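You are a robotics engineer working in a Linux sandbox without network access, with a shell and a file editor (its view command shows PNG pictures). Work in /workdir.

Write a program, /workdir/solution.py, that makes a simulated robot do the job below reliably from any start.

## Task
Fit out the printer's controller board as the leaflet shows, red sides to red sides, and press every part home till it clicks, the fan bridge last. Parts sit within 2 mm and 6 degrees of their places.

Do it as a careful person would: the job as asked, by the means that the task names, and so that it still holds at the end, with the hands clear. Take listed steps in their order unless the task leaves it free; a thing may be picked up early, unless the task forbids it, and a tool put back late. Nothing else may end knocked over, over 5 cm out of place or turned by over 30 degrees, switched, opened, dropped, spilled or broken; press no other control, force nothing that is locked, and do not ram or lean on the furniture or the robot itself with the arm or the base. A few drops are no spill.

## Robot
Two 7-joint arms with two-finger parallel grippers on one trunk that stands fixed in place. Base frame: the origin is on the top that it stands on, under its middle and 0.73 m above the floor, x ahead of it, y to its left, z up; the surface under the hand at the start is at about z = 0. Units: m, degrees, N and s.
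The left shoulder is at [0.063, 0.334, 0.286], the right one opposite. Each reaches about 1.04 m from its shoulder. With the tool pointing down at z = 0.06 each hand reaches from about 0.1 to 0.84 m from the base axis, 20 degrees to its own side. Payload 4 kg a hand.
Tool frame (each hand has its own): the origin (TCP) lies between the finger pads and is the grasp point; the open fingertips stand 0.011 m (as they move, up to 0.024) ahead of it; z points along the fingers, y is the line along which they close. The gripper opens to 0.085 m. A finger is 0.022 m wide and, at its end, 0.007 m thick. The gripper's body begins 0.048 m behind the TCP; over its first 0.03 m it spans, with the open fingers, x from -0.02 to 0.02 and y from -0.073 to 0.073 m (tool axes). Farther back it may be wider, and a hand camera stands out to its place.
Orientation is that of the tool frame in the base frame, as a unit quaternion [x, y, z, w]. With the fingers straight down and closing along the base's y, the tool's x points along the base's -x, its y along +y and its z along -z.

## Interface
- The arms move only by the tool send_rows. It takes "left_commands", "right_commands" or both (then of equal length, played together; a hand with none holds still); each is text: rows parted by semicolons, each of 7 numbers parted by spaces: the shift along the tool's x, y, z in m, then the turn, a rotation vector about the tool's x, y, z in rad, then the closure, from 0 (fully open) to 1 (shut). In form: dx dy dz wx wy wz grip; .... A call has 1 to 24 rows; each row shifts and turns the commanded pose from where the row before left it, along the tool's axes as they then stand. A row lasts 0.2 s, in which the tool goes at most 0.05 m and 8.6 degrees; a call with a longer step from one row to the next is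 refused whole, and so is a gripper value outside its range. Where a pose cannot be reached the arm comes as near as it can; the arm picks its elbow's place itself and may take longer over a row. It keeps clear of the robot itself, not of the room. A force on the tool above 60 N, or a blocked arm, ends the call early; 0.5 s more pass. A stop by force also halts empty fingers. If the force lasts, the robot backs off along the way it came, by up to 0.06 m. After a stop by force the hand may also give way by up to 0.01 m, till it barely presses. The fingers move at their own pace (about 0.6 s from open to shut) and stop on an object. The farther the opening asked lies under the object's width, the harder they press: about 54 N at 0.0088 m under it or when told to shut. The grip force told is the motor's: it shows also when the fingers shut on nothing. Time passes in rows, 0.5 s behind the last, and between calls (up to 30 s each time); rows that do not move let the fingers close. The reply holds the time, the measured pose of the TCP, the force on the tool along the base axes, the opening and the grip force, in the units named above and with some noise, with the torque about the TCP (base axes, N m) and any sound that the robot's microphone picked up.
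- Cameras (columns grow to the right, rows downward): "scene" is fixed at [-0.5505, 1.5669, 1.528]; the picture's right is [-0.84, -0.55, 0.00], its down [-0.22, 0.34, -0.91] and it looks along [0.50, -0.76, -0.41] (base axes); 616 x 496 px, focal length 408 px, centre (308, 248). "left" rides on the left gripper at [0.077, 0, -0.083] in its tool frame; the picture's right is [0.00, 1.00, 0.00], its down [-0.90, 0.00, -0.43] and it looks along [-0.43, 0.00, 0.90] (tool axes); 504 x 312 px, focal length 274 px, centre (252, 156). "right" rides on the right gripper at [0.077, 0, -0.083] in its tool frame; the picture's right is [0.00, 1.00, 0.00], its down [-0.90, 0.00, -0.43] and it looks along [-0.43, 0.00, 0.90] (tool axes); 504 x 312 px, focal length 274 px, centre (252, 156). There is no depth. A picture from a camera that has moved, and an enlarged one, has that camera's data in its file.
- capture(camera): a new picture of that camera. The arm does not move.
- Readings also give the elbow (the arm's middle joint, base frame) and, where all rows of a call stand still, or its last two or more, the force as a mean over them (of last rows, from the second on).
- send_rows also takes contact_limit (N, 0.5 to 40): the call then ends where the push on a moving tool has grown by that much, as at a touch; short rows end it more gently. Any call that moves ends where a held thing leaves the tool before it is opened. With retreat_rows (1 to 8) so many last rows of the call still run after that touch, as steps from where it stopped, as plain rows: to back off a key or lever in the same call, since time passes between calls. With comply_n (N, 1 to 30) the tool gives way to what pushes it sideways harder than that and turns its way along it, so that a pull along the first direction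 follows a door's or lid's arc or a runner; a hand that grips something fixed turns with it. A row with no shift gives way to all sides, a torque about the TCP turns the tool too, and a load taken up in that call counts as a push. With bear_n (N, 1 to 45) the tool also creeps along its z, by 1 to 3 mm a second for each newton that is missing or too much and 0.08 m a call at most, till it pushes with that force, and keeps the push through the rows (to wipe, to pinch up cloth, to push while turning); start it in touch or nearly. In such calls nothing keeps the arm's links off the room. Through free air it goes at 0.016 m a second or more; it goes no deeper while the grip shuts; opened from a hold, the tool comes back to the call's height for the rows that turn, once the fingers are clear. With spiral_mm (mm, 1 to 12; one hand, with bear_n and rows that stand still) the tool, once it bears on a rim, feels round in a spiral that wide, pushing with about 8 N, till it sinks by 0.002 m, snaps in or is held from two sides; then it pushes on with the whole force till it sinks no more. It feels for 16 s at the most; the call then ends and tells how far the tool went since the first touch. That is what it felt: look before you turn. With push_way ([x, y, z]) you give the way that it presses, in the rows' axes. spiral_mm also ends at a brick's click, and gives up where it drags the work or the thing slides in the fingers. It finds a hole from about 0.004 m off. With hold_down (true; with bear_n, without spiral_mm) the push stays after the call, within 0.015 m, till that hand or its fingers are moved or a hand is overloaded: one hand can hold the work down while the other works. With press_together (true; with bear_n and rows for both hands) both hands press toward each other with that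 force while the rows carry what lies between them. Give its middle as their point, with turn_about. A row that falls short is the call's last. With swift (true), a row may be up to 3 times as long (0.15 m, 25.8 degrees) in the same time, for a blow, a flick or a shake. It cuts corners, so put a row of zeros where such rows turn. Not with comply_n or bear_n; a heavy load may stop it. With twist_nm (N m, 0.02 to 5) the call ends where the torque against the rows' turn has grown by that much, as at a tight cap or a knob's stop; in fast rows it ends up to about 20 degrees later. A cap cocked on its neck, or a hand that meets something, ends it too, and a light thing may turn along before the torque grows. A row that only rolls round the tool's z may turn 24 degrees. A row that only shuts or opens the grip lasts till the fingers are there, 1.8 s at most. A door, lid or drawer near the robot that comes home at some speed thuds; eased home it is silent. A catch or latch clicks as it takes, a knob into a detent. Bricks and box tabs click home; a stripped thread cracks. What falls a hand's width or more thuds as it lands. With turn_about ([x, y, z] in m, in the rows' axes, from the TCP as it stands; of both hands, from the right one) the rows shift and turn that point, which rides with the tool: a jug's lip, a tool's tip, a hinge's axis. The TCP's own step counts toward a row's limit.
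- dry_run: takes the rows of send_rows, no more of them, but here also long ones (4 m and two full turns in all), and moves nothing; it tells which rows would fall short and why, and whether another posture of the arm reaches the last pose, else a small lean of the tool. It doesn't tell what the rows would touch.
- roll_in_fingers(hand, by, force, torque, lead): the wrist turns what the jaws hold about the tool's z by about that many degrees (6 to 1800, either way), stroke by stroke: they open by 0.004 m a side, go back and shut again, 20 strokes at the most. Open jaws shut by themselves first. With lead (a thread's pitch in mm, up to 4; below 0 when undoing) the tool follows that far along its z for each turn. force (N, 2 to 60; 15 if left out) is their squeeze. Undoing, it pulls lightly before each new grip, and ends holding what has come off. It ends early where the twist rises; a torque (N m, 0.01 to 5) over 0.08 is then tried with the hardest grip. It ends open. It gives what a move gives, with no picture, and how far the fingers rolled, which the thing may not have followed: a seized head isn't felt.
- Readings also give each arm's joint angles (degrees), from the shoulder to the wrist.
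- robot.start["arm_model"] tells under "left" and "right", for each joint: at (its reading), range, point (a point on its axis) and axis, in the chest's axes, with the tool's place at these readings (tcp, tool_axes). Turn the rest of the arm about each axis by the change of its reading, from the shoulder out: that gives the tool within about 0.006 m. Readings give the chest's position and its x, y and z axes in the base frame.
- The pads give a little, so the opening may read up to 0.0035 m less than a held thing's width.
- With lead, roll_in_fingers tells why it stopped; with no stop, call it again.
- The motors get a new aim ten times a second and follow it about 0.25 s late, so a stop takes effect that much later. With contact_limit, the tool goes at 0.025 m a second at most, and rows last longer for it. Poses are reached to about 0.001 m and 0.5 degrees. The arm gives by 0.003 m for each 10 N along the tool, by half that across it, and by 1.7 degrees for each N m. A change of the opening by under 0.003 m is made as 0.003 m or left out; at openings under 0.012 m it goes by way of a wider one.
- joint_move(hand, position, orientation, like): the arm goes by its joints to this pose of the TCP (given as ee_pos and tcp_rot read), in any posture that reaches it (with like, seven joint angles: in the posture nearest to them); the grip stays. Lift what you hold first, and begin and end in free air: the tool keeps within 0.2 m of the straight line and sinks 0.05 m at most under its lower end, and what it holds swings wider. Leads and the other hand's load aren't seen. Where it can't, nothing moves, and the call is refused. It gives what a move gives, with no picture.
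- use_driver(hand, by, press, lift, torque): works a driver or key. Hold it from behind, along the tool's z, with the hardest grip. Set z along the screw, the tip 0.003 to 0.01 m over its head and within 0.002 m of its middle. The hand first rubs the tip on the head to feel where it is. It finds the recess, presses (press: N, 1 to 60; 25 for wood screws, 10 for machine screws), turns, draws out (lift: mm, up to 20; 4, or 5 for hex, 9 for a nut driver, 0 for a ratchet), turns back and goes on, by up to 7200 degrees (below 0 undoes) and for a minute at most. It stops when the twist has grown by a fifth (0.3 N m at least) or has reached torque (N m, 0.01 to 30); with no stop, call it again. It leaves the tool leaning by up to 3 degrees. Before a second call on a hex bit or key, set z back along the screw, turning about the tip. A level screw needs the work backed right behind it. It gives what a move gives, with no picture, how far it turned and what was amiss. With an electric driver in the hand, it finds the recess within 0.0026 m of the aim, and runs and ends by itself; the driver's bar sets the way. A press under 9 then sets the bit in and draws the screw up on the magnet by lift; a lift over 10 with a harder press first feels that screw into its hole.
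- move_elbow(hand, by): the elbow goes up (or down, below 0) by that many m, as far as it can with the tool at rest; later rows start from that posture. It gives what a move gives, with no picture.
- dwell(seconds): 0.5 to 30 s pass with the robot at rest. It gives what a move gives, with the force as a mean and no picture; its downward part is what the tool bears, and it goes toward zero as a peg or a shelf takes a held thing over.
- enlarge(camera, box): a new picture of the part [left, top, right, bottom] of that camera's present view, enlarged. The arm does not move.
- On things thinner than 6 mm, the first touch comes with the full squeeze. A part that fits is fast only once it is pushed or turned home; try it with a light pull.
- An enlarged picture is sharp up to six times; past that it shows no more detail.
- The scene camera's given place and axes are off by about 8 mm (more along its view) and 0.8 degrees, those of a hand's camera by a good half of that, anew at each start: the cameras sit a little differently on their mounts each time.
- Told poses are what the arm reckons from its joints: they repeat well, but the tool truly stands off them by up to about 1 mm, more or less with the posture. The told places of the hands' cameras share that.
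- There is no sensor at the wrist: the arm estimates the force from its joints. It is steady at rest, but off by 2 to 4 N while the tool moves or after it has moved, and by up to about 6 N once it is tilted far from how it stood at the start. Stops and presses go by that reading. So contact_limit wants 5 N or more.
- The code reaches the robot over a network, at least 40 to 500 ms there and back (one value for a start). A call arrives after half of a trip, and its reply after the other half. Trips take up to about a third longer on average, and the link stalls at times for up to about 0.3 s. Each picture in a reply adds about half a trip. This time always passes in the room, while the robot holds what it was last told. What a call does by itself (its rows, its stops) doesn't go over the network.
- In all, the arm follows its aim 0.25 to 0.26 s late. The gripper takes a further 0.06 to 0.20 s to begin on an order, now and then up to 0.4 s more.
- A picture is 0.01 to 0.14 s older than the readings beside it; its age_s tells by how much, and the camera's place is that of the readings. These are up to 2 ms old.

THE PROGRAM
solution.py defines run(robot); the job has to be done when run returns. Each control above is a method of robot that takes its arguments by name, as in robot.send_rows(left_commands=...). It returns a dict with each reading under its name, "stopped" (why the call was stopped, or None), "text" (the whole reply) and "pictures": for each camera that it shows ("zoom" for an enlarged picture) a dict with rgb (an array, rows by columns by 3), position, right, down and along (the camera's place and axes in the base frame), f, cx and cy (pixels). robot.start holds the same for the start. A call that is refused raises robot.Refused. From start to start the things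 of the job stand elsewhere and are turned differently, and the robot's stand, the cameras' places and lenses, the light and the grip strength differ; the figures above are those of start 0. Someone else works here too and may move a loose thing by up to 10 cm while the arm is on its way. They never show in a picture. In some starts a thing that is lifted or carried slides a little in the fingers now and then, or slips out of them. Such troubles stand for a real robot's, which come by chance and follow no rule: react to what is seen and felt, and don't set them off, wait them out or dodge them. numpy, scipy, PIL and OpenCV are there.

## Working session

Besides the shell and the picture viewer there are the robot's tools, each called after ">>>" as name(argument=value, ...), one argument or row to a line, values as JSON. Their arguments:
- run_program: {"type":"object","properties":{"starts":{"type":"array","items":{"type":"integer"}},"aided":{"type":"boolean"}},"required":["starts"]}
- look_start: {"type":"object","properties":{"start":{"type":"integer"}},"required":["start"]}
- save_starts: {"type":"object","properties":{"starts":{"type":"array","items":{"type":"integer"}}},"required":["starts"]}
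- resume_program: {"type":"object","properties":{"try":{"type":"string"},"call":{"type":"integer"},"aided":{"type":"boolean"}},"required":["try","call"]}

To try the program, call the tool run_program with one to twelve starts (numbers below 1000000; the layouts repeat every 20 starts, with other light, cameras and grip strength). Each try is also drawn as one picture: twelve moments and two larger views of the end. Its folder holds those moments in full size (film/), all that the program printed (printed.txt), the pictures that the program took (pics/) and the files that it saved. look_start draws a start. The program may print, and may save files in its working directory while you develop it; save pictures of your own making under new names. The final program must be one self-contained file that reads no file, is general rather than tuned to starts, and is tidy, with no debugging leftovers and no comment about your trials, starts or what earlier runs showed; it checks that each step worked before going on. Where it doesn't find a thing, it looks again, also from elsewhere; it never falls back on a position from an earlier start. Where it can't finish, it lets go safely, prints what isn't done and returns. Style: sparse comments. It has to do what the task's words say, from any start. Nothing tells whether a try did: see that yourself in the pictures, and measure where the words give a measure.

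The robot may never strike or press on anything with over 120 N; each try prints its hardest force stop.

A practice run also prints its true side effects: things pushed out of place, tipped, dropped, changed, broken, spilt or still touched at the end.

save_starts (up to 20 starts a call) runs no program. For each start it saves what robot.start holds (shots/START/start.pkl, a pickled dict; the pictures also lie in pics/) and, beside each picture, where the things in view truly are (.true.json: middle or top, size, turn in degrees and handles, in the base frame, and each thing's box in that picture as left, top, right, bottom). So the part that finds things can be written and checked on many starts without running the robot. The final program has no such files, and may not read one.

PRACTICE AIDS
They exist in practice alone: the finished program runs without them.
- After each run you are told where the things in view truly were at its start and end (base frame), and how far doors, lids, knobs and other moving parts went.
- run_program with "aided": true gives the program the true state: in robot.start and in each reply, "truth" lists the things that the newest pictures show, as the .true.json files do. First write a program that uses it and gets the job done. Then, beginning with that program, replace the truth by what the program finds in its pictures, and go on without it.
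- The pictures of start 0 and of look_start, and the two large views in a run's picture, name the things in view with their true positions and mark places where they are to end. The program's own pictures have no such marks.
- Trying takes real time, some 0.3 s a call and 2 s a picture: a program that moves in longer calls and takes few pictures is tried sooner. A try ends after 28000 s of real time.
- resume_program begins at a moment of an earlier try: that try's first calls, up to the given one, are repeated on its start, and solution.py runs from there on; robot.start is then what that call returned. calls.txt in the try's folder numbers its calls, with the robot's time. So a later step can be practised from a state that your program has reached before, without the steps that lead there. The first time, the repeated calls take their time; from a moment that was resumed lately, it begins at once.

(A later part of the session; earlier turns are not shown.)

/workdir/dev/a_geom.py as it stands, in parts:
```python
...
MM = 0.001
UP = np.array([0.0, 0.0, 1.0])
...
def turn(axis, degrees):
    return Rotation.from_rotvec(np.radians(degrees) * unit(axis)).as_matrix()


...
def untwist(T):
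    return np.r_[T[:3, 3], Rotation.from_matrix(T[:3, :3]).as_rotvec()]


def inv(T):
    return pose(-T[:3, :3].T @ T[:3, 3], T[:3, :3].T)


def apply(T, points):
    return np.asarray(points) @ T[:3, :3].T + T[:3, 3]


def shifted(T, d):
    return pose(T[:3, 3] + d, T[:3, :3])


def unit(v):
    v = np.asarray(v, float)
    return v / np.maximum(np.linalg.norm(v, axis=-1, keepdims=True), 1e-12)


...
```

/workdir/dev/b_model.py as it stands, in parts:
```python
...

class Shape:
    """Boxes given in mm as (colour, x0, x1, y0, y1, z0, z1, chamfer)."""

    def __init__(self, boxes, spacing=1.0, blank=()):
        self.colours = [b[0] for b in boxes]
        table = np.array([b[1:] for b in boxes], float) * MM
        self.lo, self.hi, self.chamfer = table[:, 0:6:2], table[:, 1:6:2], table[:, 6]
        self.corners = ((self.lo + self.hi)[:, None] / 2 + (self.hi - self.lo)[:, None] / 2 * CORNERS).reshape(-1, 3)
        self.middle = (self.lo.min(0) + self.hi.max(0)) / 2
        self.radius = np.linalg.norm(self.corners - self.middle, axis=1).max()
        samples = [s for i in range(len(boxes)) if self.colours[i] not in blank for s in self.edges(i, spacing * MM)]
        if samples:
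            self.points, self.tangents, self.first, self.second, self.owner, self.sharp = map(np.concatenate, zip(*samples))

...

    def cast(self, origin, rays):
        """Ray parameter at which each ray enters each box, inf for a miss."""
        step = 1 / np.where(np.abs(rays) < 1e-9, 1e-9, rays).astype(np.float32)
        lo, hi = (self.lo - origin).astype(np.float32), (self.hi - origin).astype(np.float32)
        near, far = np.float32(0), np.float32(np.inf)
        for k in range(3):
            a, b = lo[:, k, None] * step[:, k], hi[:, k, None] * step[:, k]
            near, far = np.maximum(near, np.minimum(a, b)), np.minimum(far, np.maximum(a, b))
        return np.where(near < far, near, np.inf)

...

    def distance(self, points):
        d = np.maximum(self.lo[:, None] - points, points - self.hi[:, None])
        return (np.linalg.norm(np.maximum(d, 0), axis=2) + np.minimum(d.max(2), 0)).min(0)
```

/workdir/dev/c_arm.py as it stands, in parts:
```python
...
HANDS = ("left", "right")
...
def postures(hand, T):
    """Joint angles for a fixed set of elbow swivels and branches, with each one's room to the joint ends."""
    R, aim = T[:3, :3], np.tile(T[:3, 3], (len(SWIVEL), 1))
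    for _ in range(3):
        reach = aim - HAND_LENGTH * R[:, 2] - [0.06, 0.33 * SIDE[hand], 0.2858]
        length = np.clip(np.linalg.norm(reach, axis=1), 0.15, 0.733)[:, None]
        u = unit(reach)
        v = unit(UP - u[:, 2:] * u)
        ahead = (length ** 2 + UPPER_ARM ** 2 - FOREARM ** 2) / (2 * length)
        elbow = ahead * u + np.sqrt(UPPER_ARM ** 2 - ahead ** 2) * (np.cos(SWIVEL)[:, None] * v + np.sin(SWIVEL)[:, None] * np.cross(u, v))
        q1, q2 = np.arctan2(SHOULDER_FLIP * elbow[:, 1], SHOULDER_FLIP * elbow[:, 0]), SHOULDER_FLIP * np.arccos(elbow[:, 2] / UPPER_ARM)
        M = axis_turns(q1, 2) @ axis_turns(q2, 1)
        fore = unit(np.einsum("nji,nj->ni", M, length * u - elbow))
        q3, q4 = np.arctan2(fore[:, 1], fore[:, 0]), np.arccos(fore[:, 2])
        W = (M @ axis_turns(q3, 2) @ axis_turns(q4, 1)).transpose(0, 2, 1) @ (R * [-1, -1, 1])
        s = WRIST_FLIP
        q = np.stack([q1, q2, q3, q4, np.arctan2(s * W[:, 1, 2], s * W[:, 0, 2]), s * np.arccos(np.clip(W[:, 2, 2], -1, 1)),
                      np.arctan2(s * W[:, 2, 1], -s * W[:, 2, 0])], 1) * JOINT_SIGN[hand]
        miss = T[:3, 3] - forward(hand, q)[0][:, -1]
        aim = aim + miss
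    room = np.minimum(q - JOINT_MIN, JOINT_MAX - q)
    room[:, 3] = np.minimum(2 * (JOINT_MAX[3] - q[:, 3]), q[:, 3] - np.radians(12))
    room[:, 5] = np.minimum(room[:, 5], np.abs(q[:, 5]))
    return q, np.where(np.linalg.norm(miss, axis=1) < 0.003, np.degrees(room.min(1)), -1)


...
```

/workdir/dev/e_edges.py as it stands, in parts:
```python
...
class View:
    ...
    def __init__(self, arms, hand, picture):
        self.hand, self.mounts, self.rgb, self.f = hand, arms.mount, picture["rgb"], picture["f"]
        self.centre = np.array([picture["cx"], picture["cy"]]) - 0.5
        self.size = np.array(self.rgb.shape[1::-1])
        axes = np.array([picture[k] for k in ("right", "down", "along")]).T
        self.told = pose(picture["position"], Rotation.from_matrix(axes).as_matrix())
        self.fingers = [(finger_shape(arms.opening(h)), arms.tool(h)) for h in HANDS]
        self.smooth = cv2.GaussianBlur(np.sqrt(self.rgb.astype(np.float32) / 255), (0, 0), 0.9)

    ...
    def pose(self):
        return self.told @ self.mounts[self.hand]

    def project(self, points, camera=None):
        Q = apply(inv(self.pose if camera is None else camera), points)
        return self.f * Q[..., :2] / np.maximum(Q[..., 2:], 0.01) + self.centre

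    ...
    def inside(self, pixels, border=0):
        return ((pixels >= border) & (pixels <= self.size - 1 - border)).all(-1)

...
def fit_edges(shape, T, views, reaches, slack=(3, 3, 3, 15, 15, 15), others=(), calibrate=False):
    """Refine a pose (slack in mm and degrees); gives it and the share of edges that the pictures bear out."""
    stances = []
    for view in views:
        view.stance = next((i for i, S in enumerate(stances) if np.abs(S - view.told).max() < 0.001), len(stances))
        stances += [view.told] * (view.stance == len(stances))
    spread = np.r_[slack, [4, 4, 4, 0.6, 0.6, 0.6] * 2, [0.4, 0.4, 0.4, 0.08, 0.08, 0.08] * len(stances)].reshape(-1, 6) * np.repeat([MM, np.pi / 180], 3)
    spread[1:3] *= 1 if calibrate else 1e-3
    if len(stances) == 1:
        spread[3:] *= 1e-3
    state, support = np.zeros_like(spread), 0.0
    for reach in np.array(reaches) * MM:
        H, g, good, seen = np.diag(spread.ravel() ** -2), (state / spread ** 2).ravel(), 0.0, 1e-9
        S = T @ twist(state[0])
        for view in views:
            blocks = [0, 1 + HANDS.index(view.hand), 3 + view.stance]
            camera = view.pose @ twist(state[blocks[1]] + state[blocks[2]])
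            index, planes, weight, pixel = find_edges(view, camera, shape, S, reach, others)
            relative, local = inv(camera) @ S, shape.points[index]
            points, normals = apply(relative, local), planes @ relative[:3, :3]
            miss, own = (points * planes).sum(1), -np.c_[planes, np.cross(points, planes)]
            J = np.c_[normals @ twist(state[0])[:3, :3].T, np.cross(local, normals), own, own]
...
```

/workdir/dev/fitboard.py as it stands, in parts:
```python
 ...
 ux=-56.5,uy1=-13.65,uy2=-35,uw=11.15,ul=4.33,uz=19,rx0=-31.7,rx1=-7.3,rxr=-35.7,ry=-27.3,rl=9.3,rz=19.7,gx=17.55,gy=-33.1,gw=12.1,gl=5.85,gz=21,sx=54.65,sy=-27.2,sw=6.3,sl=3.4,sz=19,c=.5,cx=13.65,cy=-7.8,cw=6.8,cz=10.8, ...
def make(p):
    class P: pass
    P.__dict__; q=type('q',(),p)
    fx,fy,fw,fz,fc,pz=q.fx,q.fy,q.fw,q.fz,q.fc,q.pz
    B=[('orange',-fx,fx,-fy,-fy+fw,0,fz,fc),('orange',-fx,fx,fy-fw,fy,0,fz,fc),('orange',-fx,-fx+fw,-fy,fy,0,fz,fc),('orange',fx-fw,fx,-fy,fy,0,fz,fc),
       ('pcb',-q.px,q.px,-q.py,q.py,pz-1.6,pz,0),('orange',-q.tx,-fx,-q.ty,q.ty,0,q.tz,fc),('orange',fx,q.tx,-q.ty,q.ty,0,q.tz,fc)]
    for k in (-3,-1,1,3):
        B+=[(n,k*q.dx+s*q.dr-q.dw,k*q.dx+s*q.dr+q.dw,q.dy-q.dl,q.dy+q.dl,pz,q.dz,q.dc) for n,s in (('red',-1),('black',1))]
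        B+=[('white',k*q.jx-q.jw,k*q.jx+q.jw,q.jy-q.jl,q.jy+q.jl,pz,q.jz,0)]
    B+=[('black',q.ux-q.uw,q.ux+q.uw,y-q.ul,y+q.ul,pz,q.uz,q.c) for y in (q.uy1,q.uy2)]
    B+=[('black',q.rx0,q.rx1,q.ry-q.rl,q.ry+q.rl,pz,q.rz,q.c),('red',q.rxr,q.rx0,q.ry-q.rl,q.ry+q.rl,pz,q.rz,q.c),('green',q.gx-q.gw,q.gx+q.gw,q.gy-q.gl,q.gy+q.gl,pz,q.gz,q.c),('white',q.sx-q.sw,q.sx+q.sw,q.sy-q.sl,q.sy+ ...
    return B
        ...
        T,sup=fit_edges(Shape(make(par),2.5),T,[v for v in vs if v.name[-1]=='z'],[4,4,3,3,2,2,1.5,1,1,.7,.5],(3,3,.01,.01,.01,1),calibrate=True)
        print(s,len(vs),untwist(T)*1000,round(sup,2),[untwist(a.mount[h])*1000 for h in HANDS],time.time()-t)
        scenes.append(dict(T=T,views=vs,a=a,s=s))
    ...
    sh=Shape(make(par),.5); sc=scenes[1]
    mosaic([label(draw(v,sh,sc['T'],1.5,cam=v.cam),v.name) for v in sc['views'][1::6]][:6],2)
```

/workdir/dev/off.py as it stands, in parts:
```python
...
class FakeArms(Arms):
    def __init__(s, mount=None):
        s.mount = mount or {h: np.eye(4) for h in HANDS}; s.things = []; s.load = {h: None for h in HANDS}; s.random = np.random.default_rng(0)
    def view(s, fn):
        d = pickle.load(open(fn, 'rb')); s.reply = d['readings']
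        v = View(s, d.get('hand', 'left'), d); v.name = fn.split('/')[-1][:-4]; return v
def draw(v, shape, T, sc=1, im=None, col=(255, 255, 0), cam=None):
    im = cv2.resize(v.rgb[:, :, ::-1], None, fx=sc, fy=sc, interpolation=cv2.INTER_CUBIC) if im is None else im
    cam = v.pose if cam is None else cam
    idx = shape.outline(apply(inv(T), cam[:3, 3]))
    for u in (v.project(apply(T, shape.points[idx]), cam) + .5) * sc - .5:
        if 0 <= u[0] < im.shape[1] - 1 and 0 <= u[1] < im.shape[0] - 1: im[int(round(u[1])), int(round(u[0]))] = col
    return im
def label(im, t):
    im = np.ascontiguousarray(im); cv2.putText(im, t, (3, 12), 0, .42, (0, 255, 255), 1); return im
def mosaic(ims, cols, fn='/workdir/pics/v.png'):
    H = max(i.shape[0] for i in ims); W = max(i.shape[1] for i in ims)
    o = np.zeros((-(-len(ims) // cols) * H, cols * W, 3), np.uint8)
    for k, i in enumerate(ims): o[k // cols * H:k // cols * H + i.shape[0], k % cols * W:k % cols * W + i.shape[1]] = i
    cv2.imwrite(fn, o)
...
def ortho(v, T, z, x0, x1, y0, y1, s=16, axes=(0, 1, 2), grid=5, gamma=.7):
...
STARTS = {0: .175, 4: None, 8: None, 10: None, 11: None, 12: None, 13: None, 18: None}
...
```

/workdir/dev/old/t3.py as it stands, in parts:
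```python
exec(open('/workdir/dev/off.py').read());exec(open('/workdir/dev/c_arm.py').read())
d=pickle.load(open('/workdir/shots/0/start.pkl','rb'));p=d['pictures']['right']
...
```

View /workdir/pics/v.png

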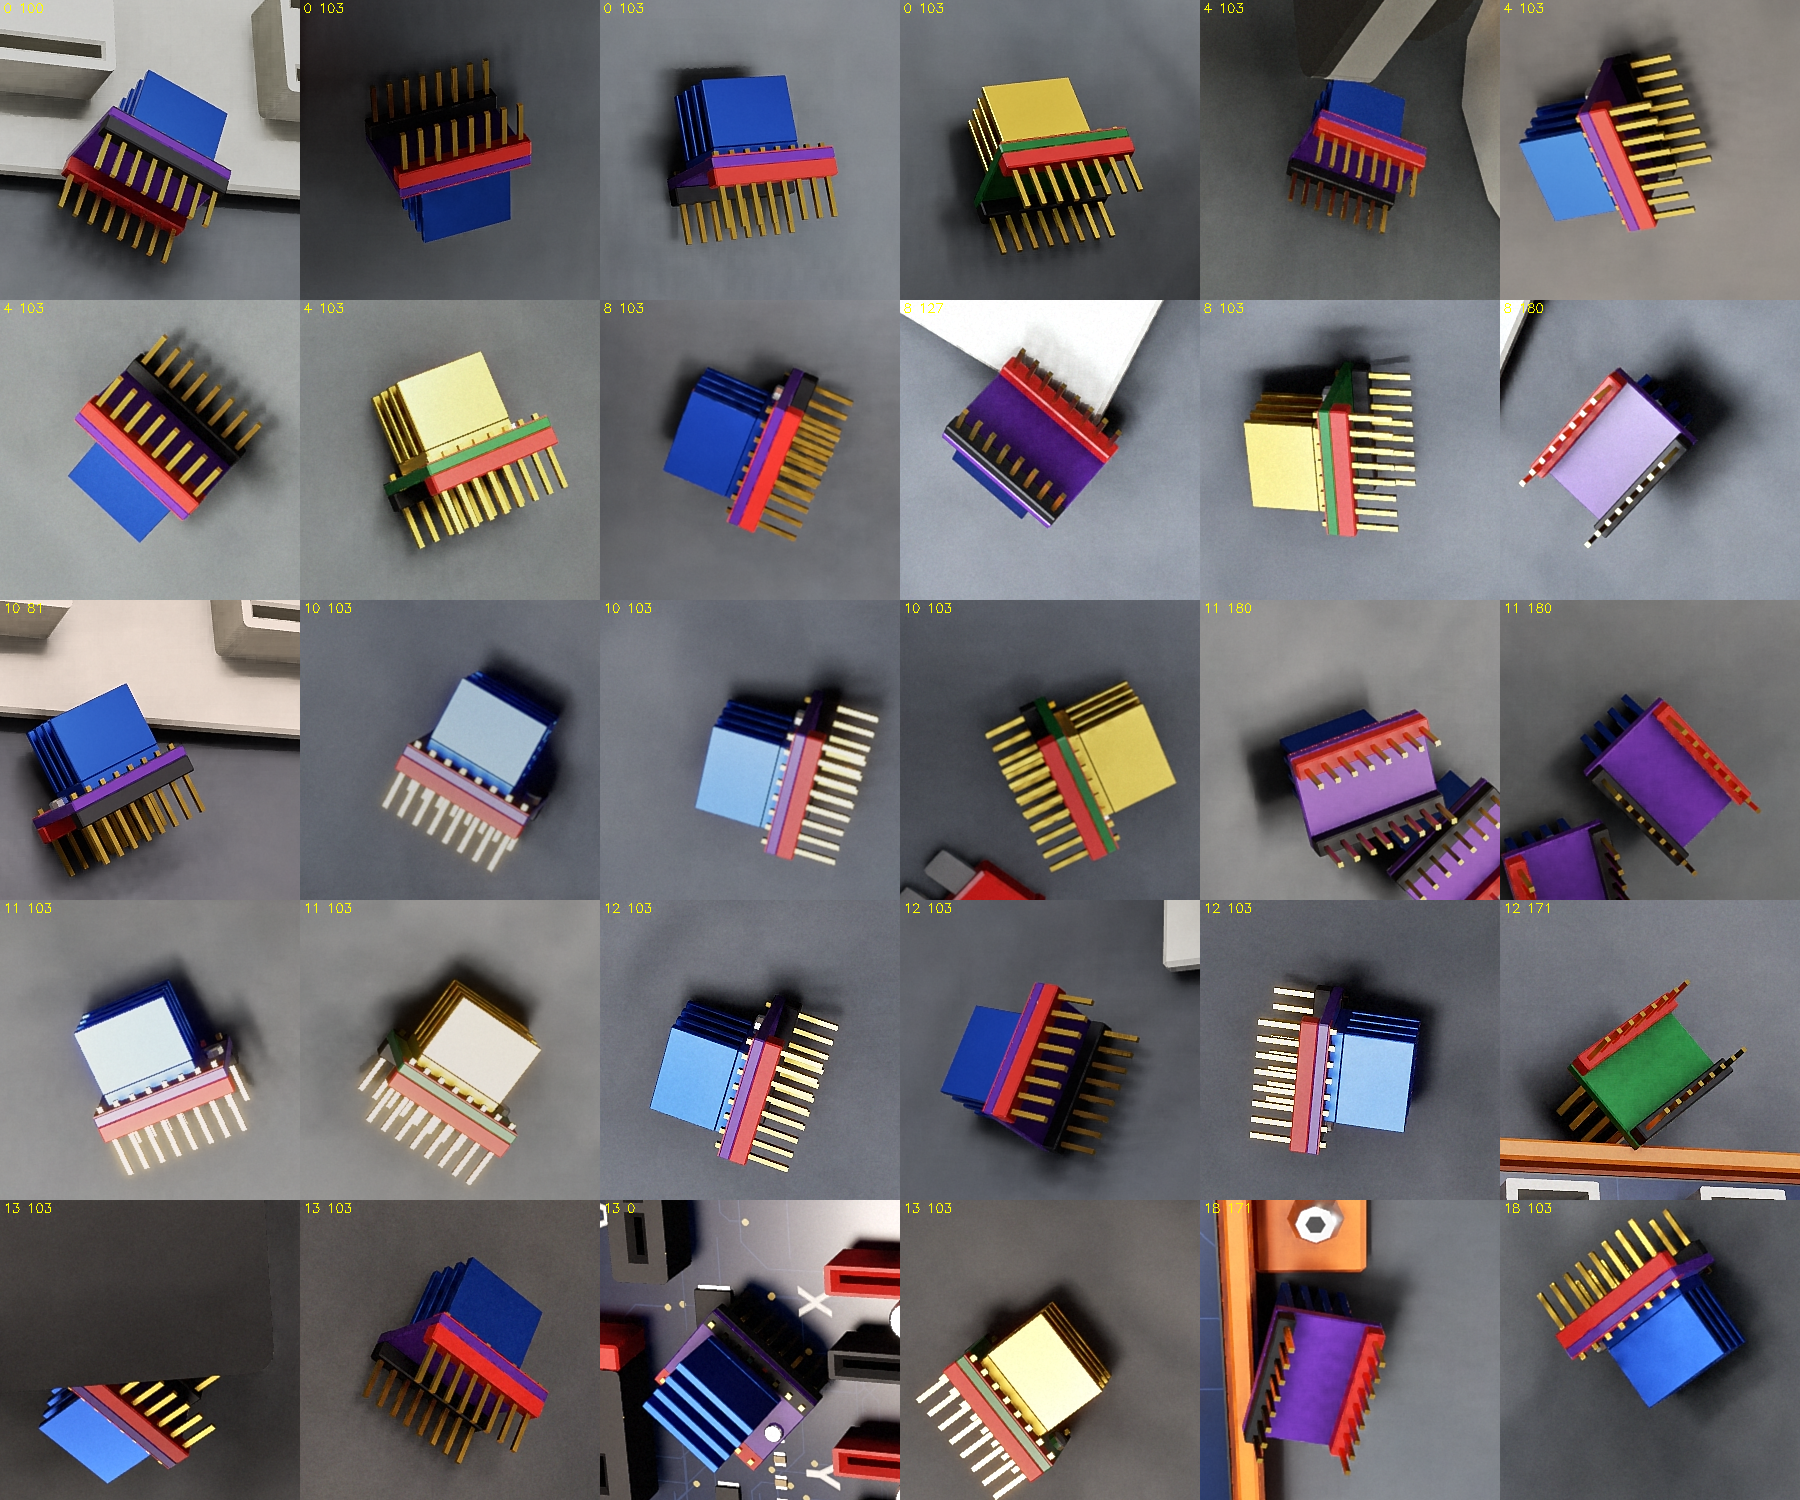

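```bash
cd /workdir && cat > /tmp/c1.py <<'E'
exec(open('/workdir/dev/off.py').read())
ims=[]
for s in STARTS:
    a=FakeArms(); D=f'/workdir/runs/009_start{s}/'
    tr=pickle.load(open(D+'truth.pkl','rb'))
    for t in tr:
        if 'bridge' in t['name']:
            for f in sorted(glob.glob(D+f"*_c{t['id']}_?.pkl")): ims.append(label((255*(a.view(f).rgb[:,:,::-1]/255)**.75).astype(np.uint8),f"{s} {f[-14:]}"))
mosaic(ims,4)
E
python3 /tmp/c1.py
```

```text
(no output)
```

View /workdir/pics/v.png

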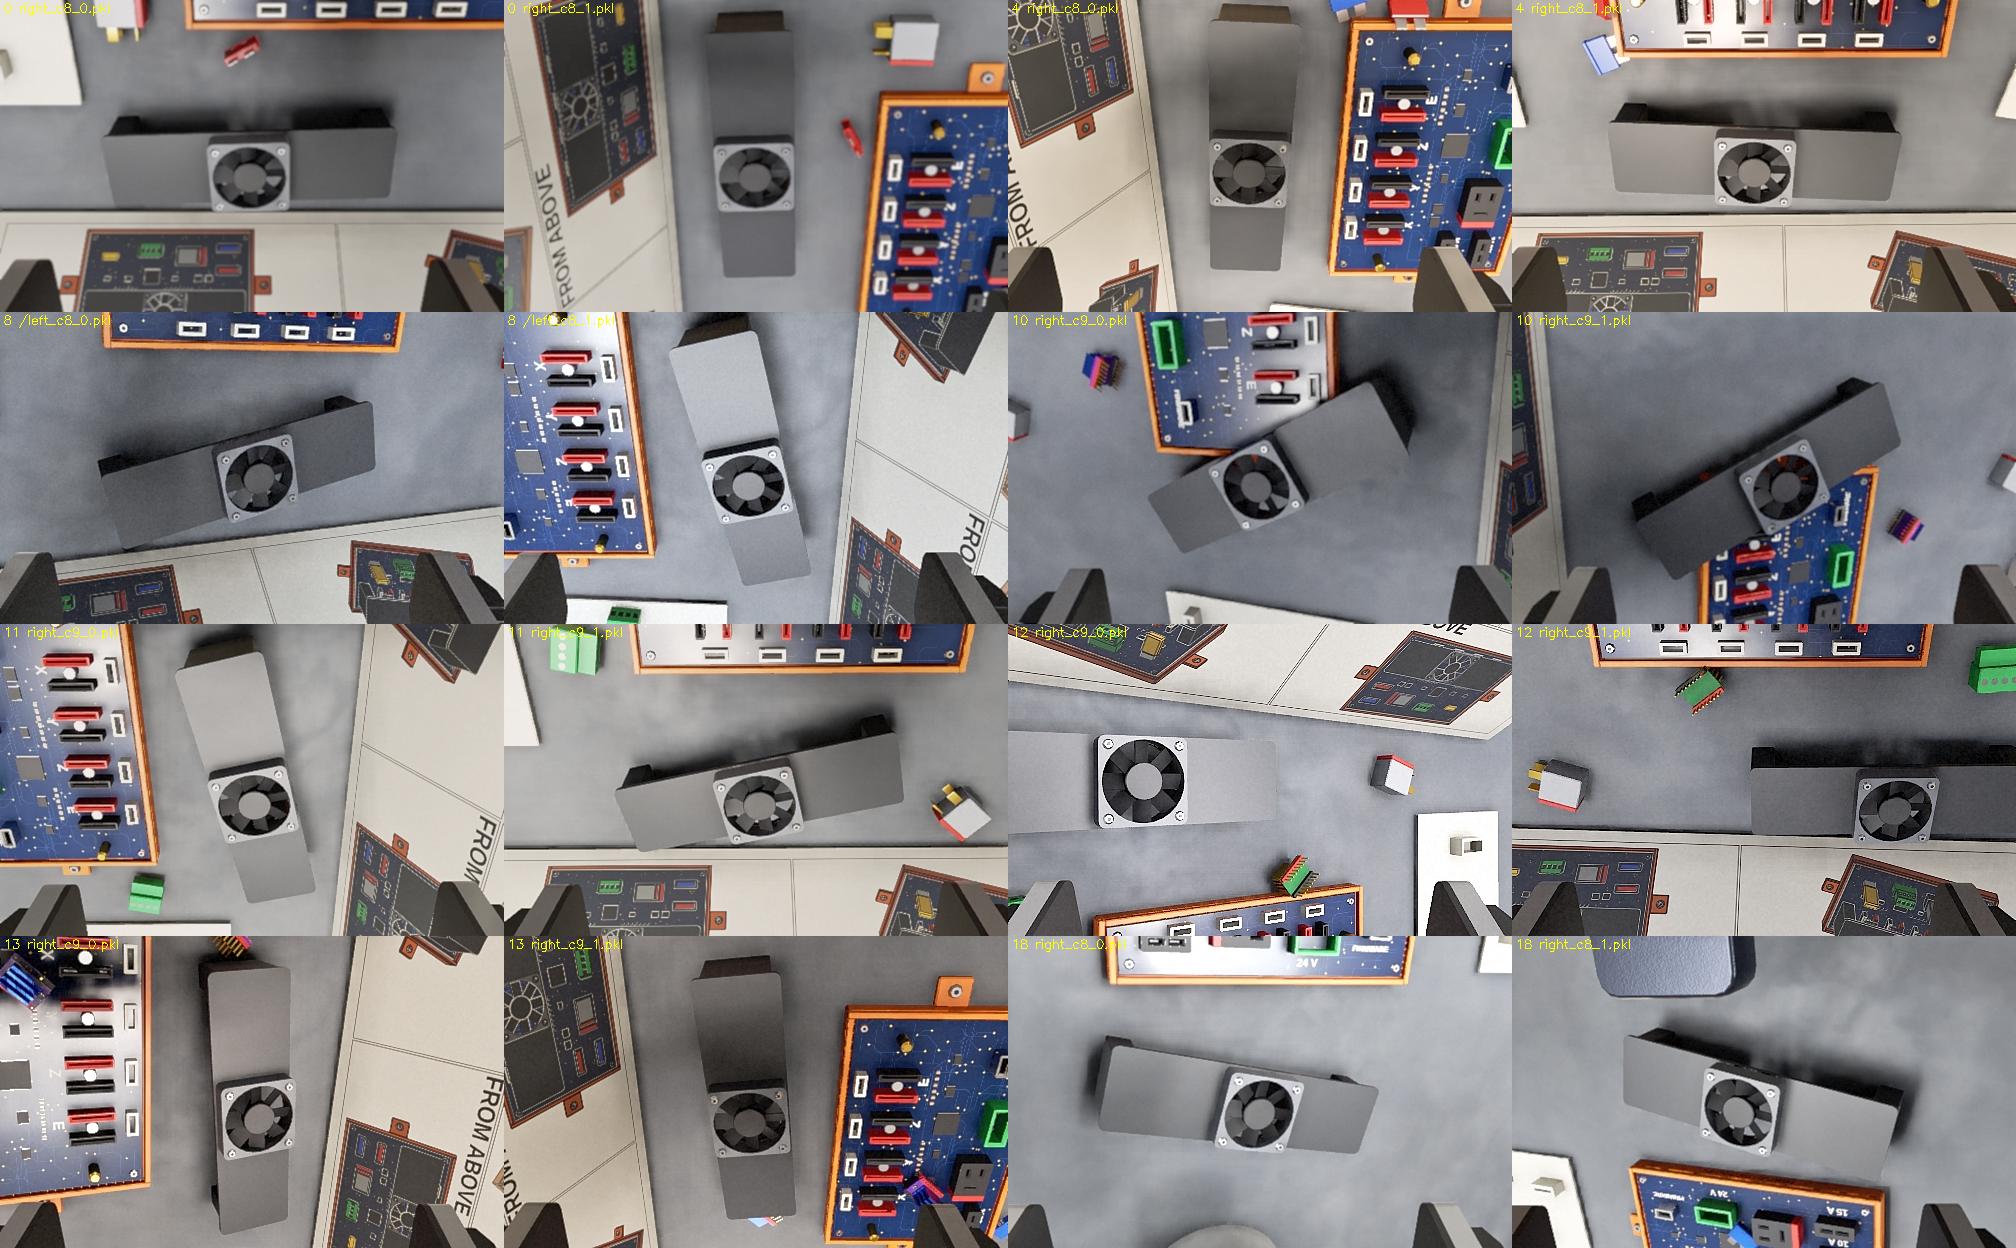

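```bash
cd /workdir && python3 - <<'E'
import re
s=open('dev/b_model.py').read()
s=s.replace('''    """Boxes given in mm as (colour, x0, x1, y0, y1, z0, z1, chamfer)."""

    def __init__(self, boxes, spacing=1.0, blank=()):''','''    """Boxes in mm as (colour, x0, x1, y0, y1, z0, z1, chamfer); rings (x, y, z, radius) are drawn on upward faces."""

    def __init__(self, boxes, spacing=1.0, blank=(), rings=()):''')
s=s.replace('''        if samples:
''','''        samples += [self.ring(*np.array(r) * MM, spacing * MM) for r in rings]
        self.looks = {}
        if samples:
''')
s=s.replace('''    def cast(self''','''    def ring(self, x, y, z, radius, spacing):
        a = np.arange(0, 2 * np.pi, spacing / radius)
        out, up = np.c_[np.cos(a), np.sin(a), 0 * a], np.tile(UP, (len(a), 1))
        return [x, y, z] + radius * out, np.cross(up, out), up, up, np.zeros(len(a), int), a >= 0

    def cast(self''')
s=s.replace('''    def distance(self''','''    def look(self, k, count):
        """Surface points seen from the k-th direction, their colours, and the area (mm2) that each stands for."""
        if (k, count) not in self.looks:
            d = DIRECTIONS[k]
            u = unit(np.cross(d, (0.3, 0.5, 0.8)))
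            axes = np.array([u, np.cross(d, u)])
            flat = (self.corners - self.middle) @ axes.T
            grid = np.arange(4 * count)[:, None] * [0.754878, 0.569840] % 1 * np.ptp(flat, axis=0) + flat.min(0)
            eye, rays = self.middle + d, grid @ axes - d
            hits = self.cast(eye, rays)
            colours = np.array([COLOURS.index(c) for c in self.colours])[hits.argmin(0)]
            seen = np.flatnonzero(np.isfinite(hits.min(0)) & (colours != COLOURS.index("any")))
            some = np.resize(seen, count)
            area = np.prod(np.ptp(flat, axis=0) / MM) * len(seen) / len(grid) / count
            self.looks[k, count] = eye + np.minimum(hits.min(0)[some, None], 2) * rays[some], colours[some], area
        return self.looks[k, count]

    def distance(self''')
s=s.replace('''

class Shape''','''
COLOURS = ("red", "orange", "gold", "green", "blue", "purple", "white", "grey", "black", "metal", "navy", "any")
DIRECTIONS = np.array([turn(UP, 137.508 * i) @ [np.sqrt(1 - z * z), 0, z] for i, z in enumerate(np.linspace(-0.995, 0.995, 200))])


class Shape''',1)
open('dev/b_model.py','w').write(s)
s=open('dev/c_arm.py').read()
s=s.replace('"dark"','"any"')
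open('dev/c_arm.py','w').write(s)
s=open('dev/e_edges.py').read()
s=s.replace('''        self.smooth =''','''        self.gain, self.nudge = arms.gain[hand], np.zeros(6)
        self.smooth =''')
s=s.replace('''    state, support = np.zeros_like(spread), 0.0
''','''    state, support = np.zeros_like(spread), 0.0
    for view in views if calibrate else ():
        state[3 + view.stance] = view.nudge
''')
open('dev/e_edges.py','w').write(s)
s=open('dev/off.py').read()
s=s.replace('''def __init__(s, mount=None):''','''def __init__(s, D=None, mount=None):
        s.gain = {h: white_balance(pickle.load(open(D + h + '_s0.pkl', 'rb'))['rgb']) if D else np.ones(3) for h in HANDS}''')
open('dev/off.py','w').write(s)
E
git init -q . 2>/dev/null; mv dev/f_motion.py dev/h_motion.py
cat > dev/f_colour.py <<'E'

# ---------------------------------------------------------------- finding things by their colours

HUES = {"red": (357, 11), "orange": (26, 9), "gold": (44, 15), "green": (135, 28), "blue": (218, 16), "purple": (277, 22)}
LEVEL = np.array([1, 1, 0, 0, 0, 1])


def ramp(x, zero, one):
    return np.clip((x - zero) / (one - zero), 0, 1)


def white_balance(rgb):
    pixels = rgb.reshape(-1, 3) + 1.0
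    plain = pixels[(np.ptp(pixels, axis=1) < 0.25 * pixels.max(1)) & (pixels.min(1) > 70) & (pixels.max(1) < 200)]
    return 1 / np.median(plain / plain.mean(1)[:, None], axis=0) if len(plain) else np.ones(3)


def memberships(rgb):
    """How well each pixel passes for each colour, allowing for glare and shade, and for the bare table."""
    top, low = rgb.max(2), rgb.min(2)
    hue = cv2.cvtColor(rgb, cv2.COLOR_RGB2HSV)[..., 0]
    vivid = ramp((top - low) / (top + 25), 0.09, 0.24)
    plain, dark, bright = 1 - vivid, ramp(top, 60, 25), ramp(low, 185, 220)
    m = {name: vivid * np.exp(-0.5 * (((hue - mean + 180) % 360 - 180) / width) ** 2) for name, (mean, width) in HUES.items()}
    m["navy"] = np.maximum(plain, np.minimum(2 * m["blue"], 1) * ramp(top - low, 135, 95))
    for name in HUES:
        m[name] = np.maximum(np.minimum(1.3 * m[name], 1), plain * np.maximum(0.65 * bright, 0.5 * dark))
    m["white"] = plain * (0.5 * ramp(top, 50, 100) + 0.5 * ramp(top, 150, 200))
    m["grey"] = plain * (0.5 + 0.5 * ramp(top, 50, 90))
    m["black"] = np.maximum(dark, plain * (0.5 * ramp(top, 230, 170) + 0.5 * ramp(top, 110, 60)))
    m["metal"] = np.maximum(plain, 0.7)
    m["any"] = np.ones_like(top)
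    return np.array([m[name] for name in COLOURS]), plain * (1 - bright) * (1 - 0.5 * dark)


class Scan:
    """What a view shows, at half size, beyond the table and the things already known."""

    def __init__(self, view, things=()):
        self.view = view
        small = cv2.resize(view.rgb, tuple(view.size // 2), interpolation=cv2.INTER_AREA)
        self.member, self.known = memberships((small * view.gain).astype(np.float32))
        self.eye, self.rays = view.pose[:3, 3], view.rays(np.indices(small.shape[1::-1]).T * 2 + 0.5)
        self.depth, self.maps = np.full(small.shape[:2], 9.0), {}
        for shape, T in view.fingers + [(t.shape, t.pose) for t in things]:
            self.add(shape, T)

    def add(self, shape, T):
        depth = apply(inv(self.view.pose) @ T, shape.corners)[:, 2]
        if depth.max() < 0.02:
            return
        margin = int(np.ceil(min(6, 0.6 * MM * self.view.f / max(np.median(depth), 0.05))))
        pixels = self.view.project(apply(T, shape.corners)) / 2
        x0, y0, x1, y1 = np.clip(np.r_[pixels.min(0) - margin, pixels.max(0) + margin + 1], 0, np.tile(self.view.size // 2, 2)).astype(int)
        if x0 == x1 or y0 == y1:
            return
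        box = np.s_[y0:y1, x0:x1]
        hits = shape.cast(apply(inv(T), self.eye), self.rays[box].reshape(-1, 3) @ T[:3, :3]).reshape(-1, y1 - y0, x1 - x0)
        colours = np.where(np.isfinite(hits.min(0)), np.array([COLOURS.index(c) for c in shape.colours])[hits.argmin(0)], -1)
        for c in np.unique(colours[colours >= 0]):
            near = cv2.dilate(np.uint8(colours == c), np.ones((2 * margin + 1,) * 2))
            self.known[box] = np.maximum(self.known[box], near * self.member[c][box])
        self.depth[box], self.maps = np.minimum(self.depth[box], hits.min(0)), {}

    def evidence(self, blur):
        if blur not in self.maps:
            sigma = max(0.3, blur * MM * self.view.f / 2 / max(self.eye[2], 0.12))
            self.maps[blur] = np.array([cv2.GaussianBlur(m - np.maximum(self.known, 0.5), (0, 0), sigma) for m in self.member])
        return self.maps[blur]

    def score(self, shape, poses, blur, count):
        """Area (mm2) in which a shape at each pose would explain the picture, less that in which it would not."""
        toward = np.einsum("nji,nj->ni", poses[:, :3, :3], self.eye - poses[:, :3, 3]) - shape.middle
        keys, which = np.unique((toward @ DIRECTIONS.T).argmax(1), return_inverse=True)
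        points, colours, area = (np.array(a)[which] for a in zip(*(shape.look(k, count) for k in keys)))
        relative = inv(self.view.pose) @ poses
        Q = points @ relative[:, :3, :3].transpose(0, 2, 1) + relative[:, None, :3, 3]
        pixels = self.view.f * Q[..., :2] / np.maximum(Q[..., 2:], 0.01) + self.view.centre
        u, v = np.moveaxis(np.clip((pixels + 0.5) / 2, 0, self.view.size // 2 - 1).astype(int), -1, 0)
        seen = self.view.inside(pixels) & (Q[..., 2] < self.depth[v, u] + 0.004)
        return (self.evidence(blur)[colours, v, u] * seen).sum(1) * area


def search(shape, poses, scans, stages, random, free=1, count=100, settle=None):
    """Hill climbing from many poses; stages are (kept, tries, mm, degrees). Gives poses and scores, the best first."""
    def rate(candidates, blur):
        return sum(scan.score(shape, candidates, blur, count) for scan in scans)

    for kept, tries, mm, degrees in stages:
        blur = 1.5 if mm > 1.5 else 0.4
        scores = rate(poses, blur)
        poses = poses[np.argsort(-scores)[:kept]]
        steps = random.normal(size=(len(poses), tries, 6)) * np.repeat([mm * MM, np.radians(degrees)], 3) * free
        steps *= np.linspace(0, 1.3, tries)[:, None] ** 0.5
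        moved = np.repeat(poses[:, None], tries, 1)
        middle = moved[..., :3, :3] @ shape.middle + moved[..., :3, 3] + steps[..., :3]
        moved[..., :3, :3] = Rotation.from_rotvec(steps[..., 3:].reshape(-1, 3)).as_matrix().reshape(len(poses), tries, 3, 3) @ moved[..., :3, :3]
        moved[..., :3, 3] = middle - moved[..., :3, :3] @ shape.middle
        moved = settle(moved.reshape(-1, 4, 4)) if settle else moved.reshape(-1, 4, 4)
        scores = rate(moved, blur).reshape(len(poses), tries)
        poses, scores = moved[np.arange(len(poses)) * tries + scores.argmax(1)], scores.max(1)
    order = np.argsort(-scores)
    return poses[order], scores[order]

E
python3 - <<'E'
s=open('/workdir/dev/fitboard.py').read()
s=s.replace("('pcb',-q.px","('navy',-q.px")
a=s.index("        a=FakeArms();"); b=s.index("        print(s,len(vs)")
s=s[:a]+'''        D=f'/workdir/runs/009_start{s}/'; a=FakeArms(D)
        vs=[a.view(f) for f in sorted(glob.glob(D+'*_b?_[z01].pkl'))]
        T=pose((.26,yb,0),turn(UP,-90)); t=time.time(); sh=Shape([b if b[0]!='navy' else ('any',*b[1:]) for b in make(par)],2.5)
        for v in vs:
            if v.name[-1]!='z': continue
            P=np.array([shifted(T,(x*MM,y*MM,0)) for x in range(-12,13,2) for y in range(-12,13,2)])
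            P,sc=search(sh,P,[Scan(v)],[(5,20,2,.5),(3,20,1,.3),(2,20,.5,.2)],a.random,LEVEL,600)
            v.nudge=untwist(inv(v.pose)@T@inv(P[0])@v.pose)
            #print(v.name,untwist(inv(T)@P[0])*1000,sc)
        T,sup=fit_edges(sh,T,[v for v in vs if v.name[-1]=='z'],[1.5,1.5,1,1,1,.7,.7,.5,.5],(3,3,.01,.01,.01,1),calibrate=True)
'''+s[b:]
open('/workdir/dev/fitboard.py','w').write(s)
E
python3 dev/fitboard.py
```

```text
0 27 [  260.678   174.814     0.        0.005    -0.031 -1572.931] 0.49 [array([ 0.826, -0.748,  3.232,  3.705, -3.786,  7.801]), array([  2.482,  -6.097,   2.47 , -14.99 ,  -3.273,   1.601])] 0.6142337322235107
4 30 [  260.213    75.119     0.        0.02     -0.004 -1569.151] 0.35 [array([ -0.701,  -3.995,   3.454, -14.835,   0.408, -10.251]), array([ 7.269,  0.513,  1.969, -3.528, -5.942, -6.542])] 0.6619148254394531
8 30 [  260.223   225.114     0.        0.002    -0.039 -1571.896] 0.41 [array([ 5.468, -0.718,  0.966, -5.031, -7.865, -0.693]), array([-0.916, -1.216,  4.222, -3.83 ,  2.712,  2.725])] 0.6595454216003418
10 30 [  260.08    -25.24      0.        0.001    -0.012 -1576.675] 0.46 [array([ 4.033, -2.431,  2.527,  5.416,  8.081, -2.94 ]), array([ -2.68 ,  -5.984,   2.541, -10.995,  -5.533,   2.723])] 0.6918997764587402
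11 30 [  259.682   -25.055     0.       -0.01     -0.026 -1568.418] 0.35 [array([ 0.22 , -0.969,  2.959, -4.253,  3.01 , -3.558]), array([-0.991, -4.977,  0.895, -5.692,  0.724, -0.313])] 0.7690315246582031
12 30 [  260.2      75.348     0.        0.019    -0.009 -1569.888] 0.38 [array([-0.47 , -3.066,  1.254, -2.251,  9.568,  1.689]), array([ 1.698, -3.465,  1.282, -0.063,  0.781, -4.05 ])] 0.7166299819946289
13 30 [  260.304    75.173     0.        0.014    -0.017 -1560.029] 0.36 [array([-1.793, -3.057,  2.616, -5.613,  1.016, -7.732]), array([  4.083,  -3.892,  -2.887,  11.599,  -4.774, -16.103])] 0.7271475791931152
18 30 [  260.036   -24.296    -0.       -0.001     0.005 -1572.851] 0.34 [array([-0.018,  4.694,  2.408,  2.602,  1.23 , -2.491]), array([ 3.993, -3.486,  0.581,  2.769,  9.674,  4.471])] 0.6655747890472412
median 0.22926719008666863 support 0.4875916013396962
{'fx': 77.1, 'fy': 51.39, 'fw': 1.15, 'fz': 13.29, 'fc': 0.33, 'pz': 10.36, 'px': 73.29, 'py': 47.68, 'dx': 13.28, 'dy': 25.09, 'dr': 5.93, 'dw': 1.73, 'dl': 10.87, 'dz': 17.98, 'dc': 0.35, 'jx': 13.4, 'jy': 43.76, 'jw': 6.3, 'jl': 2.2, 'jz': 16.93, 'ux': -55.2, 'uy1': -13.49, 'uy2': -34.77, 'uw': 10.51, 'ul': 4.36, 'uz': 21.07, 'rx0': -31.27, 'rx1': -7.02, 'rxr': -35.15, 'ry': -27.01, 'rl': 9.25, 'rz': 21.9, 'gx': 17.35, 'gy': -32.27, 'gw': 11.86, 'gl': 5.3, 'gz': 22.1, 'sx': 53.27, 'sy': -26.55, 'sw': 5.83, 'sl': 2.92, 'sz': 19.48, 'c': 1.02, 'cx': 13.69, 'cy': -7.61, 'cw': 6.7, 'cz': 12.26, 'ty': 8.54, 'tx': 92.12, 'tz': 3.5}
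0 [260.112 175.084   0.001] -90.03441404720468 0.4966306296676197 [0.11  0.177 0.427 0.592 0.513 0.517]
4 [259.989  75.098   0.   ] -90.18648923097103 0.44471329681868926 [0.18  0.116 0.453 0.53  0.614 0.658]
8 [260.153 225.053   0.001] -90.17002589933007 0.5050920602970894 [0.111 0.162 0.361 0.546 0.557 0.465]
10 [260.127 -25.144   0.001] -90.1907945543511 0.44201012271130863 [0.223 0.23  0.414 0.499 0.512 0.596]
11 [259.645 -25.152   0.   ] -89.6977141980187 0.5038360130717191 [0.174 0.163 0.631 1.006 0.587 0.657]
12 [259.972  75.32    0.   ] -90.00059148518245 0.5424707303044964 [0.143 0.241 0.322 0.672 0.526 0.285]
13 [260.031  75.362   0.   ] -89.39810314565923 0.49816192080979427 [0.125 0.05  0.379 0.401 0.705 0.465]
18 [260.126 -24.41   -0.   ] -89.9296054748723 0.46781803703685254 [0.067 0.102 0.253 0.336 0.492 0.444]
```

View /workdir/pics/v.png

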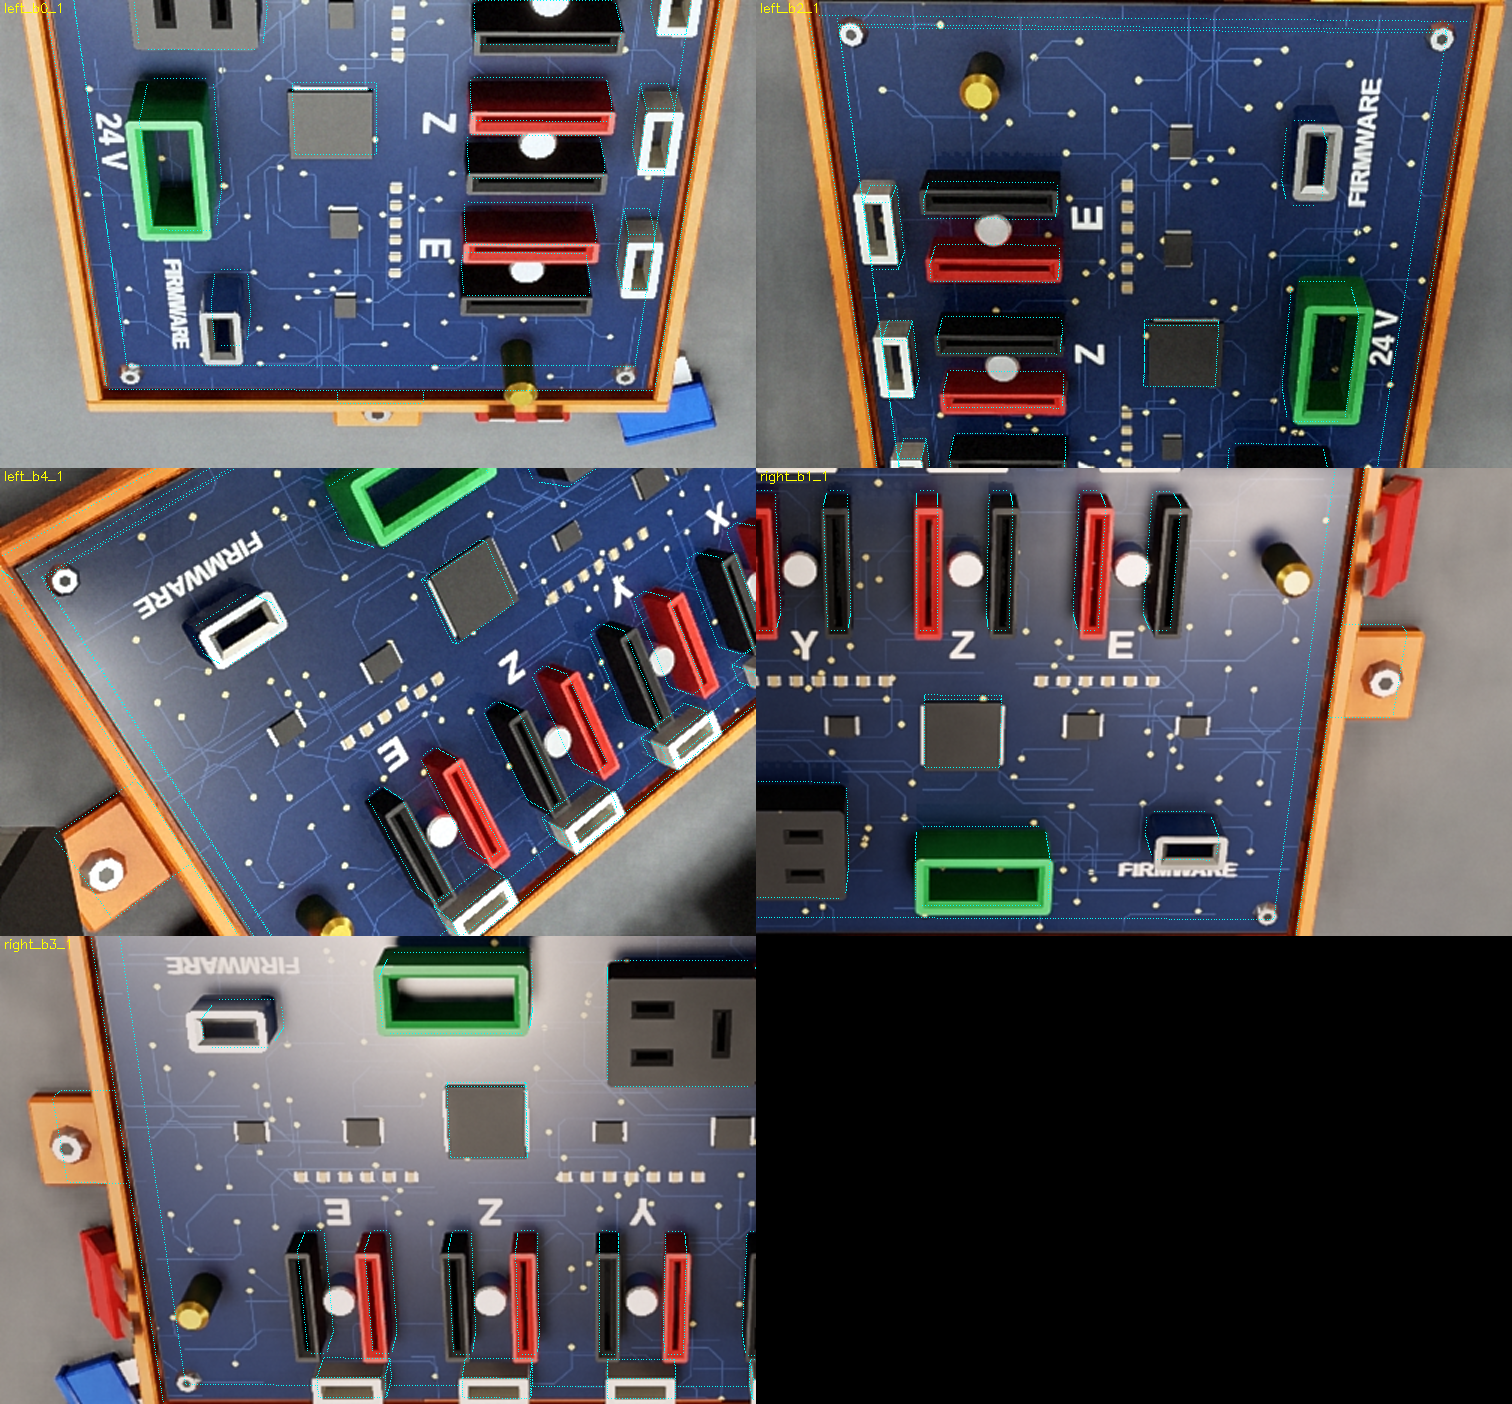

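```bash
cd /workdir && python3 - <<'E'
s=open('/workdir/dev/fitboard.py').read()
s=s.replace("    for k in (-3,-1,1,3):","    if NOFRAME: B=[]\n    for k in (-3,-1,1,3):")
s=s.replace("def make(p):","NOFRAME=len(sys.argv)>1\ndef make(p):")
s=s.replace("    mosaic([label(draw(v,sh","    if NOFRAME:\n        sc=scenes[0];V={v.name:v for v in sc['views']};mosaic([label(ortho(v,sc['T'],13,55,100,-62,20,8),v.name) for v in sc['views'] if v.name[-1]=='1'][:9],5);sys.exit()\n    mosaic([label(draw(v,sh")
open('/workdir/dev/fitboard.py','w').write(s)
E
python3 dev/fitboard.py 1
```

```text
0 27 [  260.141   174.955     0.        0.011    -0.018 -1567.293] 0.71 [array([ 0.309, -0.829,  1.966,  4.489, -1.831,  3.35 ]), array([ 2.216, -3.474, 10.916, -3.518, -2.041, -1.463])] 0.4807267189025879
4 30 [  259.738    74.838     0.001     0.004    -0.006 -1571.881] 0.55 [array([  0.87 ,  -3.234,   6.431, -13.775,  -5.427,  -5.439]), array([ 6.03 , -1.094,  9.651, -6.117,  0.943, -1.169])] 0.535266637802124
8 30 [  260.229   224.936     0.001     0.009    -0.003 -1576.924] 0.73 [array([ 4.604,  0.132,  7.256, -0.175, -6.279,  3.798]), array([-0.85 , -0.099,  3.294,  0.899,  2.674,  7.671])] 0.5292220115661621
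10 30 [  260.385   -25.378     0.001     0.003    -0.031 -1571.715] 0.74 [array([ 3.761, -2.715,  1.306,  4.895,  9.259, -6.333]), array([-4.054, -2.495,  5.215,  4.528,  1.176,  7.095])] 0.540215015411377
11 30 [  259.869   -25.089     0.001     0.008    -0.02  -1570.334] 0.65 [array([ 0.666, -0.834, 10.394, -3.06 ,  0.352, -2.547]), array([-0.753, -2.755,  6.388,  4.697,  1.055,  6.195])] 0.5610532760620117
12 30 [  259.993    75.148     0.001     0.016    -0.011 -1571.224] 0.8 [array([ 1.644, -2.254,  6.564,  2.524,  1.84 , -0.873]), array([ 2.107, -2.212,  6.385,  8.12 , -1.051, -2.285])] 0.5456347465515137
13 30 [  259.97     75.3       0.001     0.007    -0.002 -1570.237] 0.6 [array([ -1.016,  -4.853,   8.175, -11.893,  -1.582,   2.037]), array([ 3.999, -5.043,  5.782,  8.874, -0.834, -4.921])] 0.5482683181762695
18 30 [  260.121   -24.236     0.        0.007    -0.001 -1571.324] 0.56 [array([-1.093,  3.684, 11.666,  1.193,  5.279, -1.795]), array([ 6.357, -4.875,  4.502, -3.055,  1.899,  5.135])] 0.5262987613677979
median 0.11679143767826666 support 0.7528328672087763
{'fx': 80.0, 'fy': 54.0, 'fw': 3.0, 'fz': 12.5, 'fc': 0.4, 'pz': 10.54, 'px': 75.0, 'py': 49.0, 'dx': 13.55, 'dy': 25.19, 'dr': 6.14, 'dw': 2.01, 'dl': 11.03, 'dz': 19.63, 'dc': 0.18, 'jx': 13.55, 'jy': 44.55, 'jw': 6.36, 'jl': 3.0, 'jz': 16.55, 'ux': -56.02, 'uy1': -13.59, 'uy2': -34.89, 'uw': 11.04, 'ul': 4.31, 'uz': 20.23, 'rx0': -31.37, 'rx1': -7.15, 'rxr': -35.23, 'ry': -27.12, 'rl': 9.21, 'rz': 20.97, 'gx': 17.53, 'gy': -32.94, 'gw': 12.03, 'gl': 5.78, 'gz': 22.29, 'sx': 54.35, 'sy': -27.19, 'sw': 6.21, 'sl': 3.33, 'sz': 20.78, 'c': 0.49, 'cx': 13.77, 'cy': -7.76, 'cw': 6.71, 'cz': 11.92, 'ty': 8.7, 'tx': 96.0, 'tz': 3.0}
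0 [260.122 174.937   0.001] -89.925277002321 0.7593029669711436 [0.14  0.091 0.229 0.441 0.346 0.515]
4 [259.804  74.85    0.001] -90.0028458540445 0.6190373734435876 [0.203 0.144 0.329 0.518 0.707 0.505]
8 [260.328 224.867   0.001] -90.44533882468691 0.7605933772475428 [0.173 0.191 0.415 0.661 0.319 0.565]
10 [260.369 -25.229   0.001] -89.91262035062323 0.7673834666858289 [0.214 0.19  0.229 0.721 0.714 0.438]
11 [259.985 -25.245   0.001] -89.91788939630831 0.7817283219598252 [0.128 0.169 0.229 0.55  0.376 0.41 ]
12 [259.98   75.316   0.001] -89.94818293259883 0.7827866007848993 [0.241 0.132 0.235 0.435 0.656 0.422]
13 [259.99   75.27    0.001] -90.00405356027365 0.7873426141878401 [0.146 0.115 0.219 0.327 0.404 0.434]
18 [260.04  -24.541   0.   ] -89.93371696072481 0.7644882163895423 [0.127 0.127 0.238 0.454 0.372 0.415]
```

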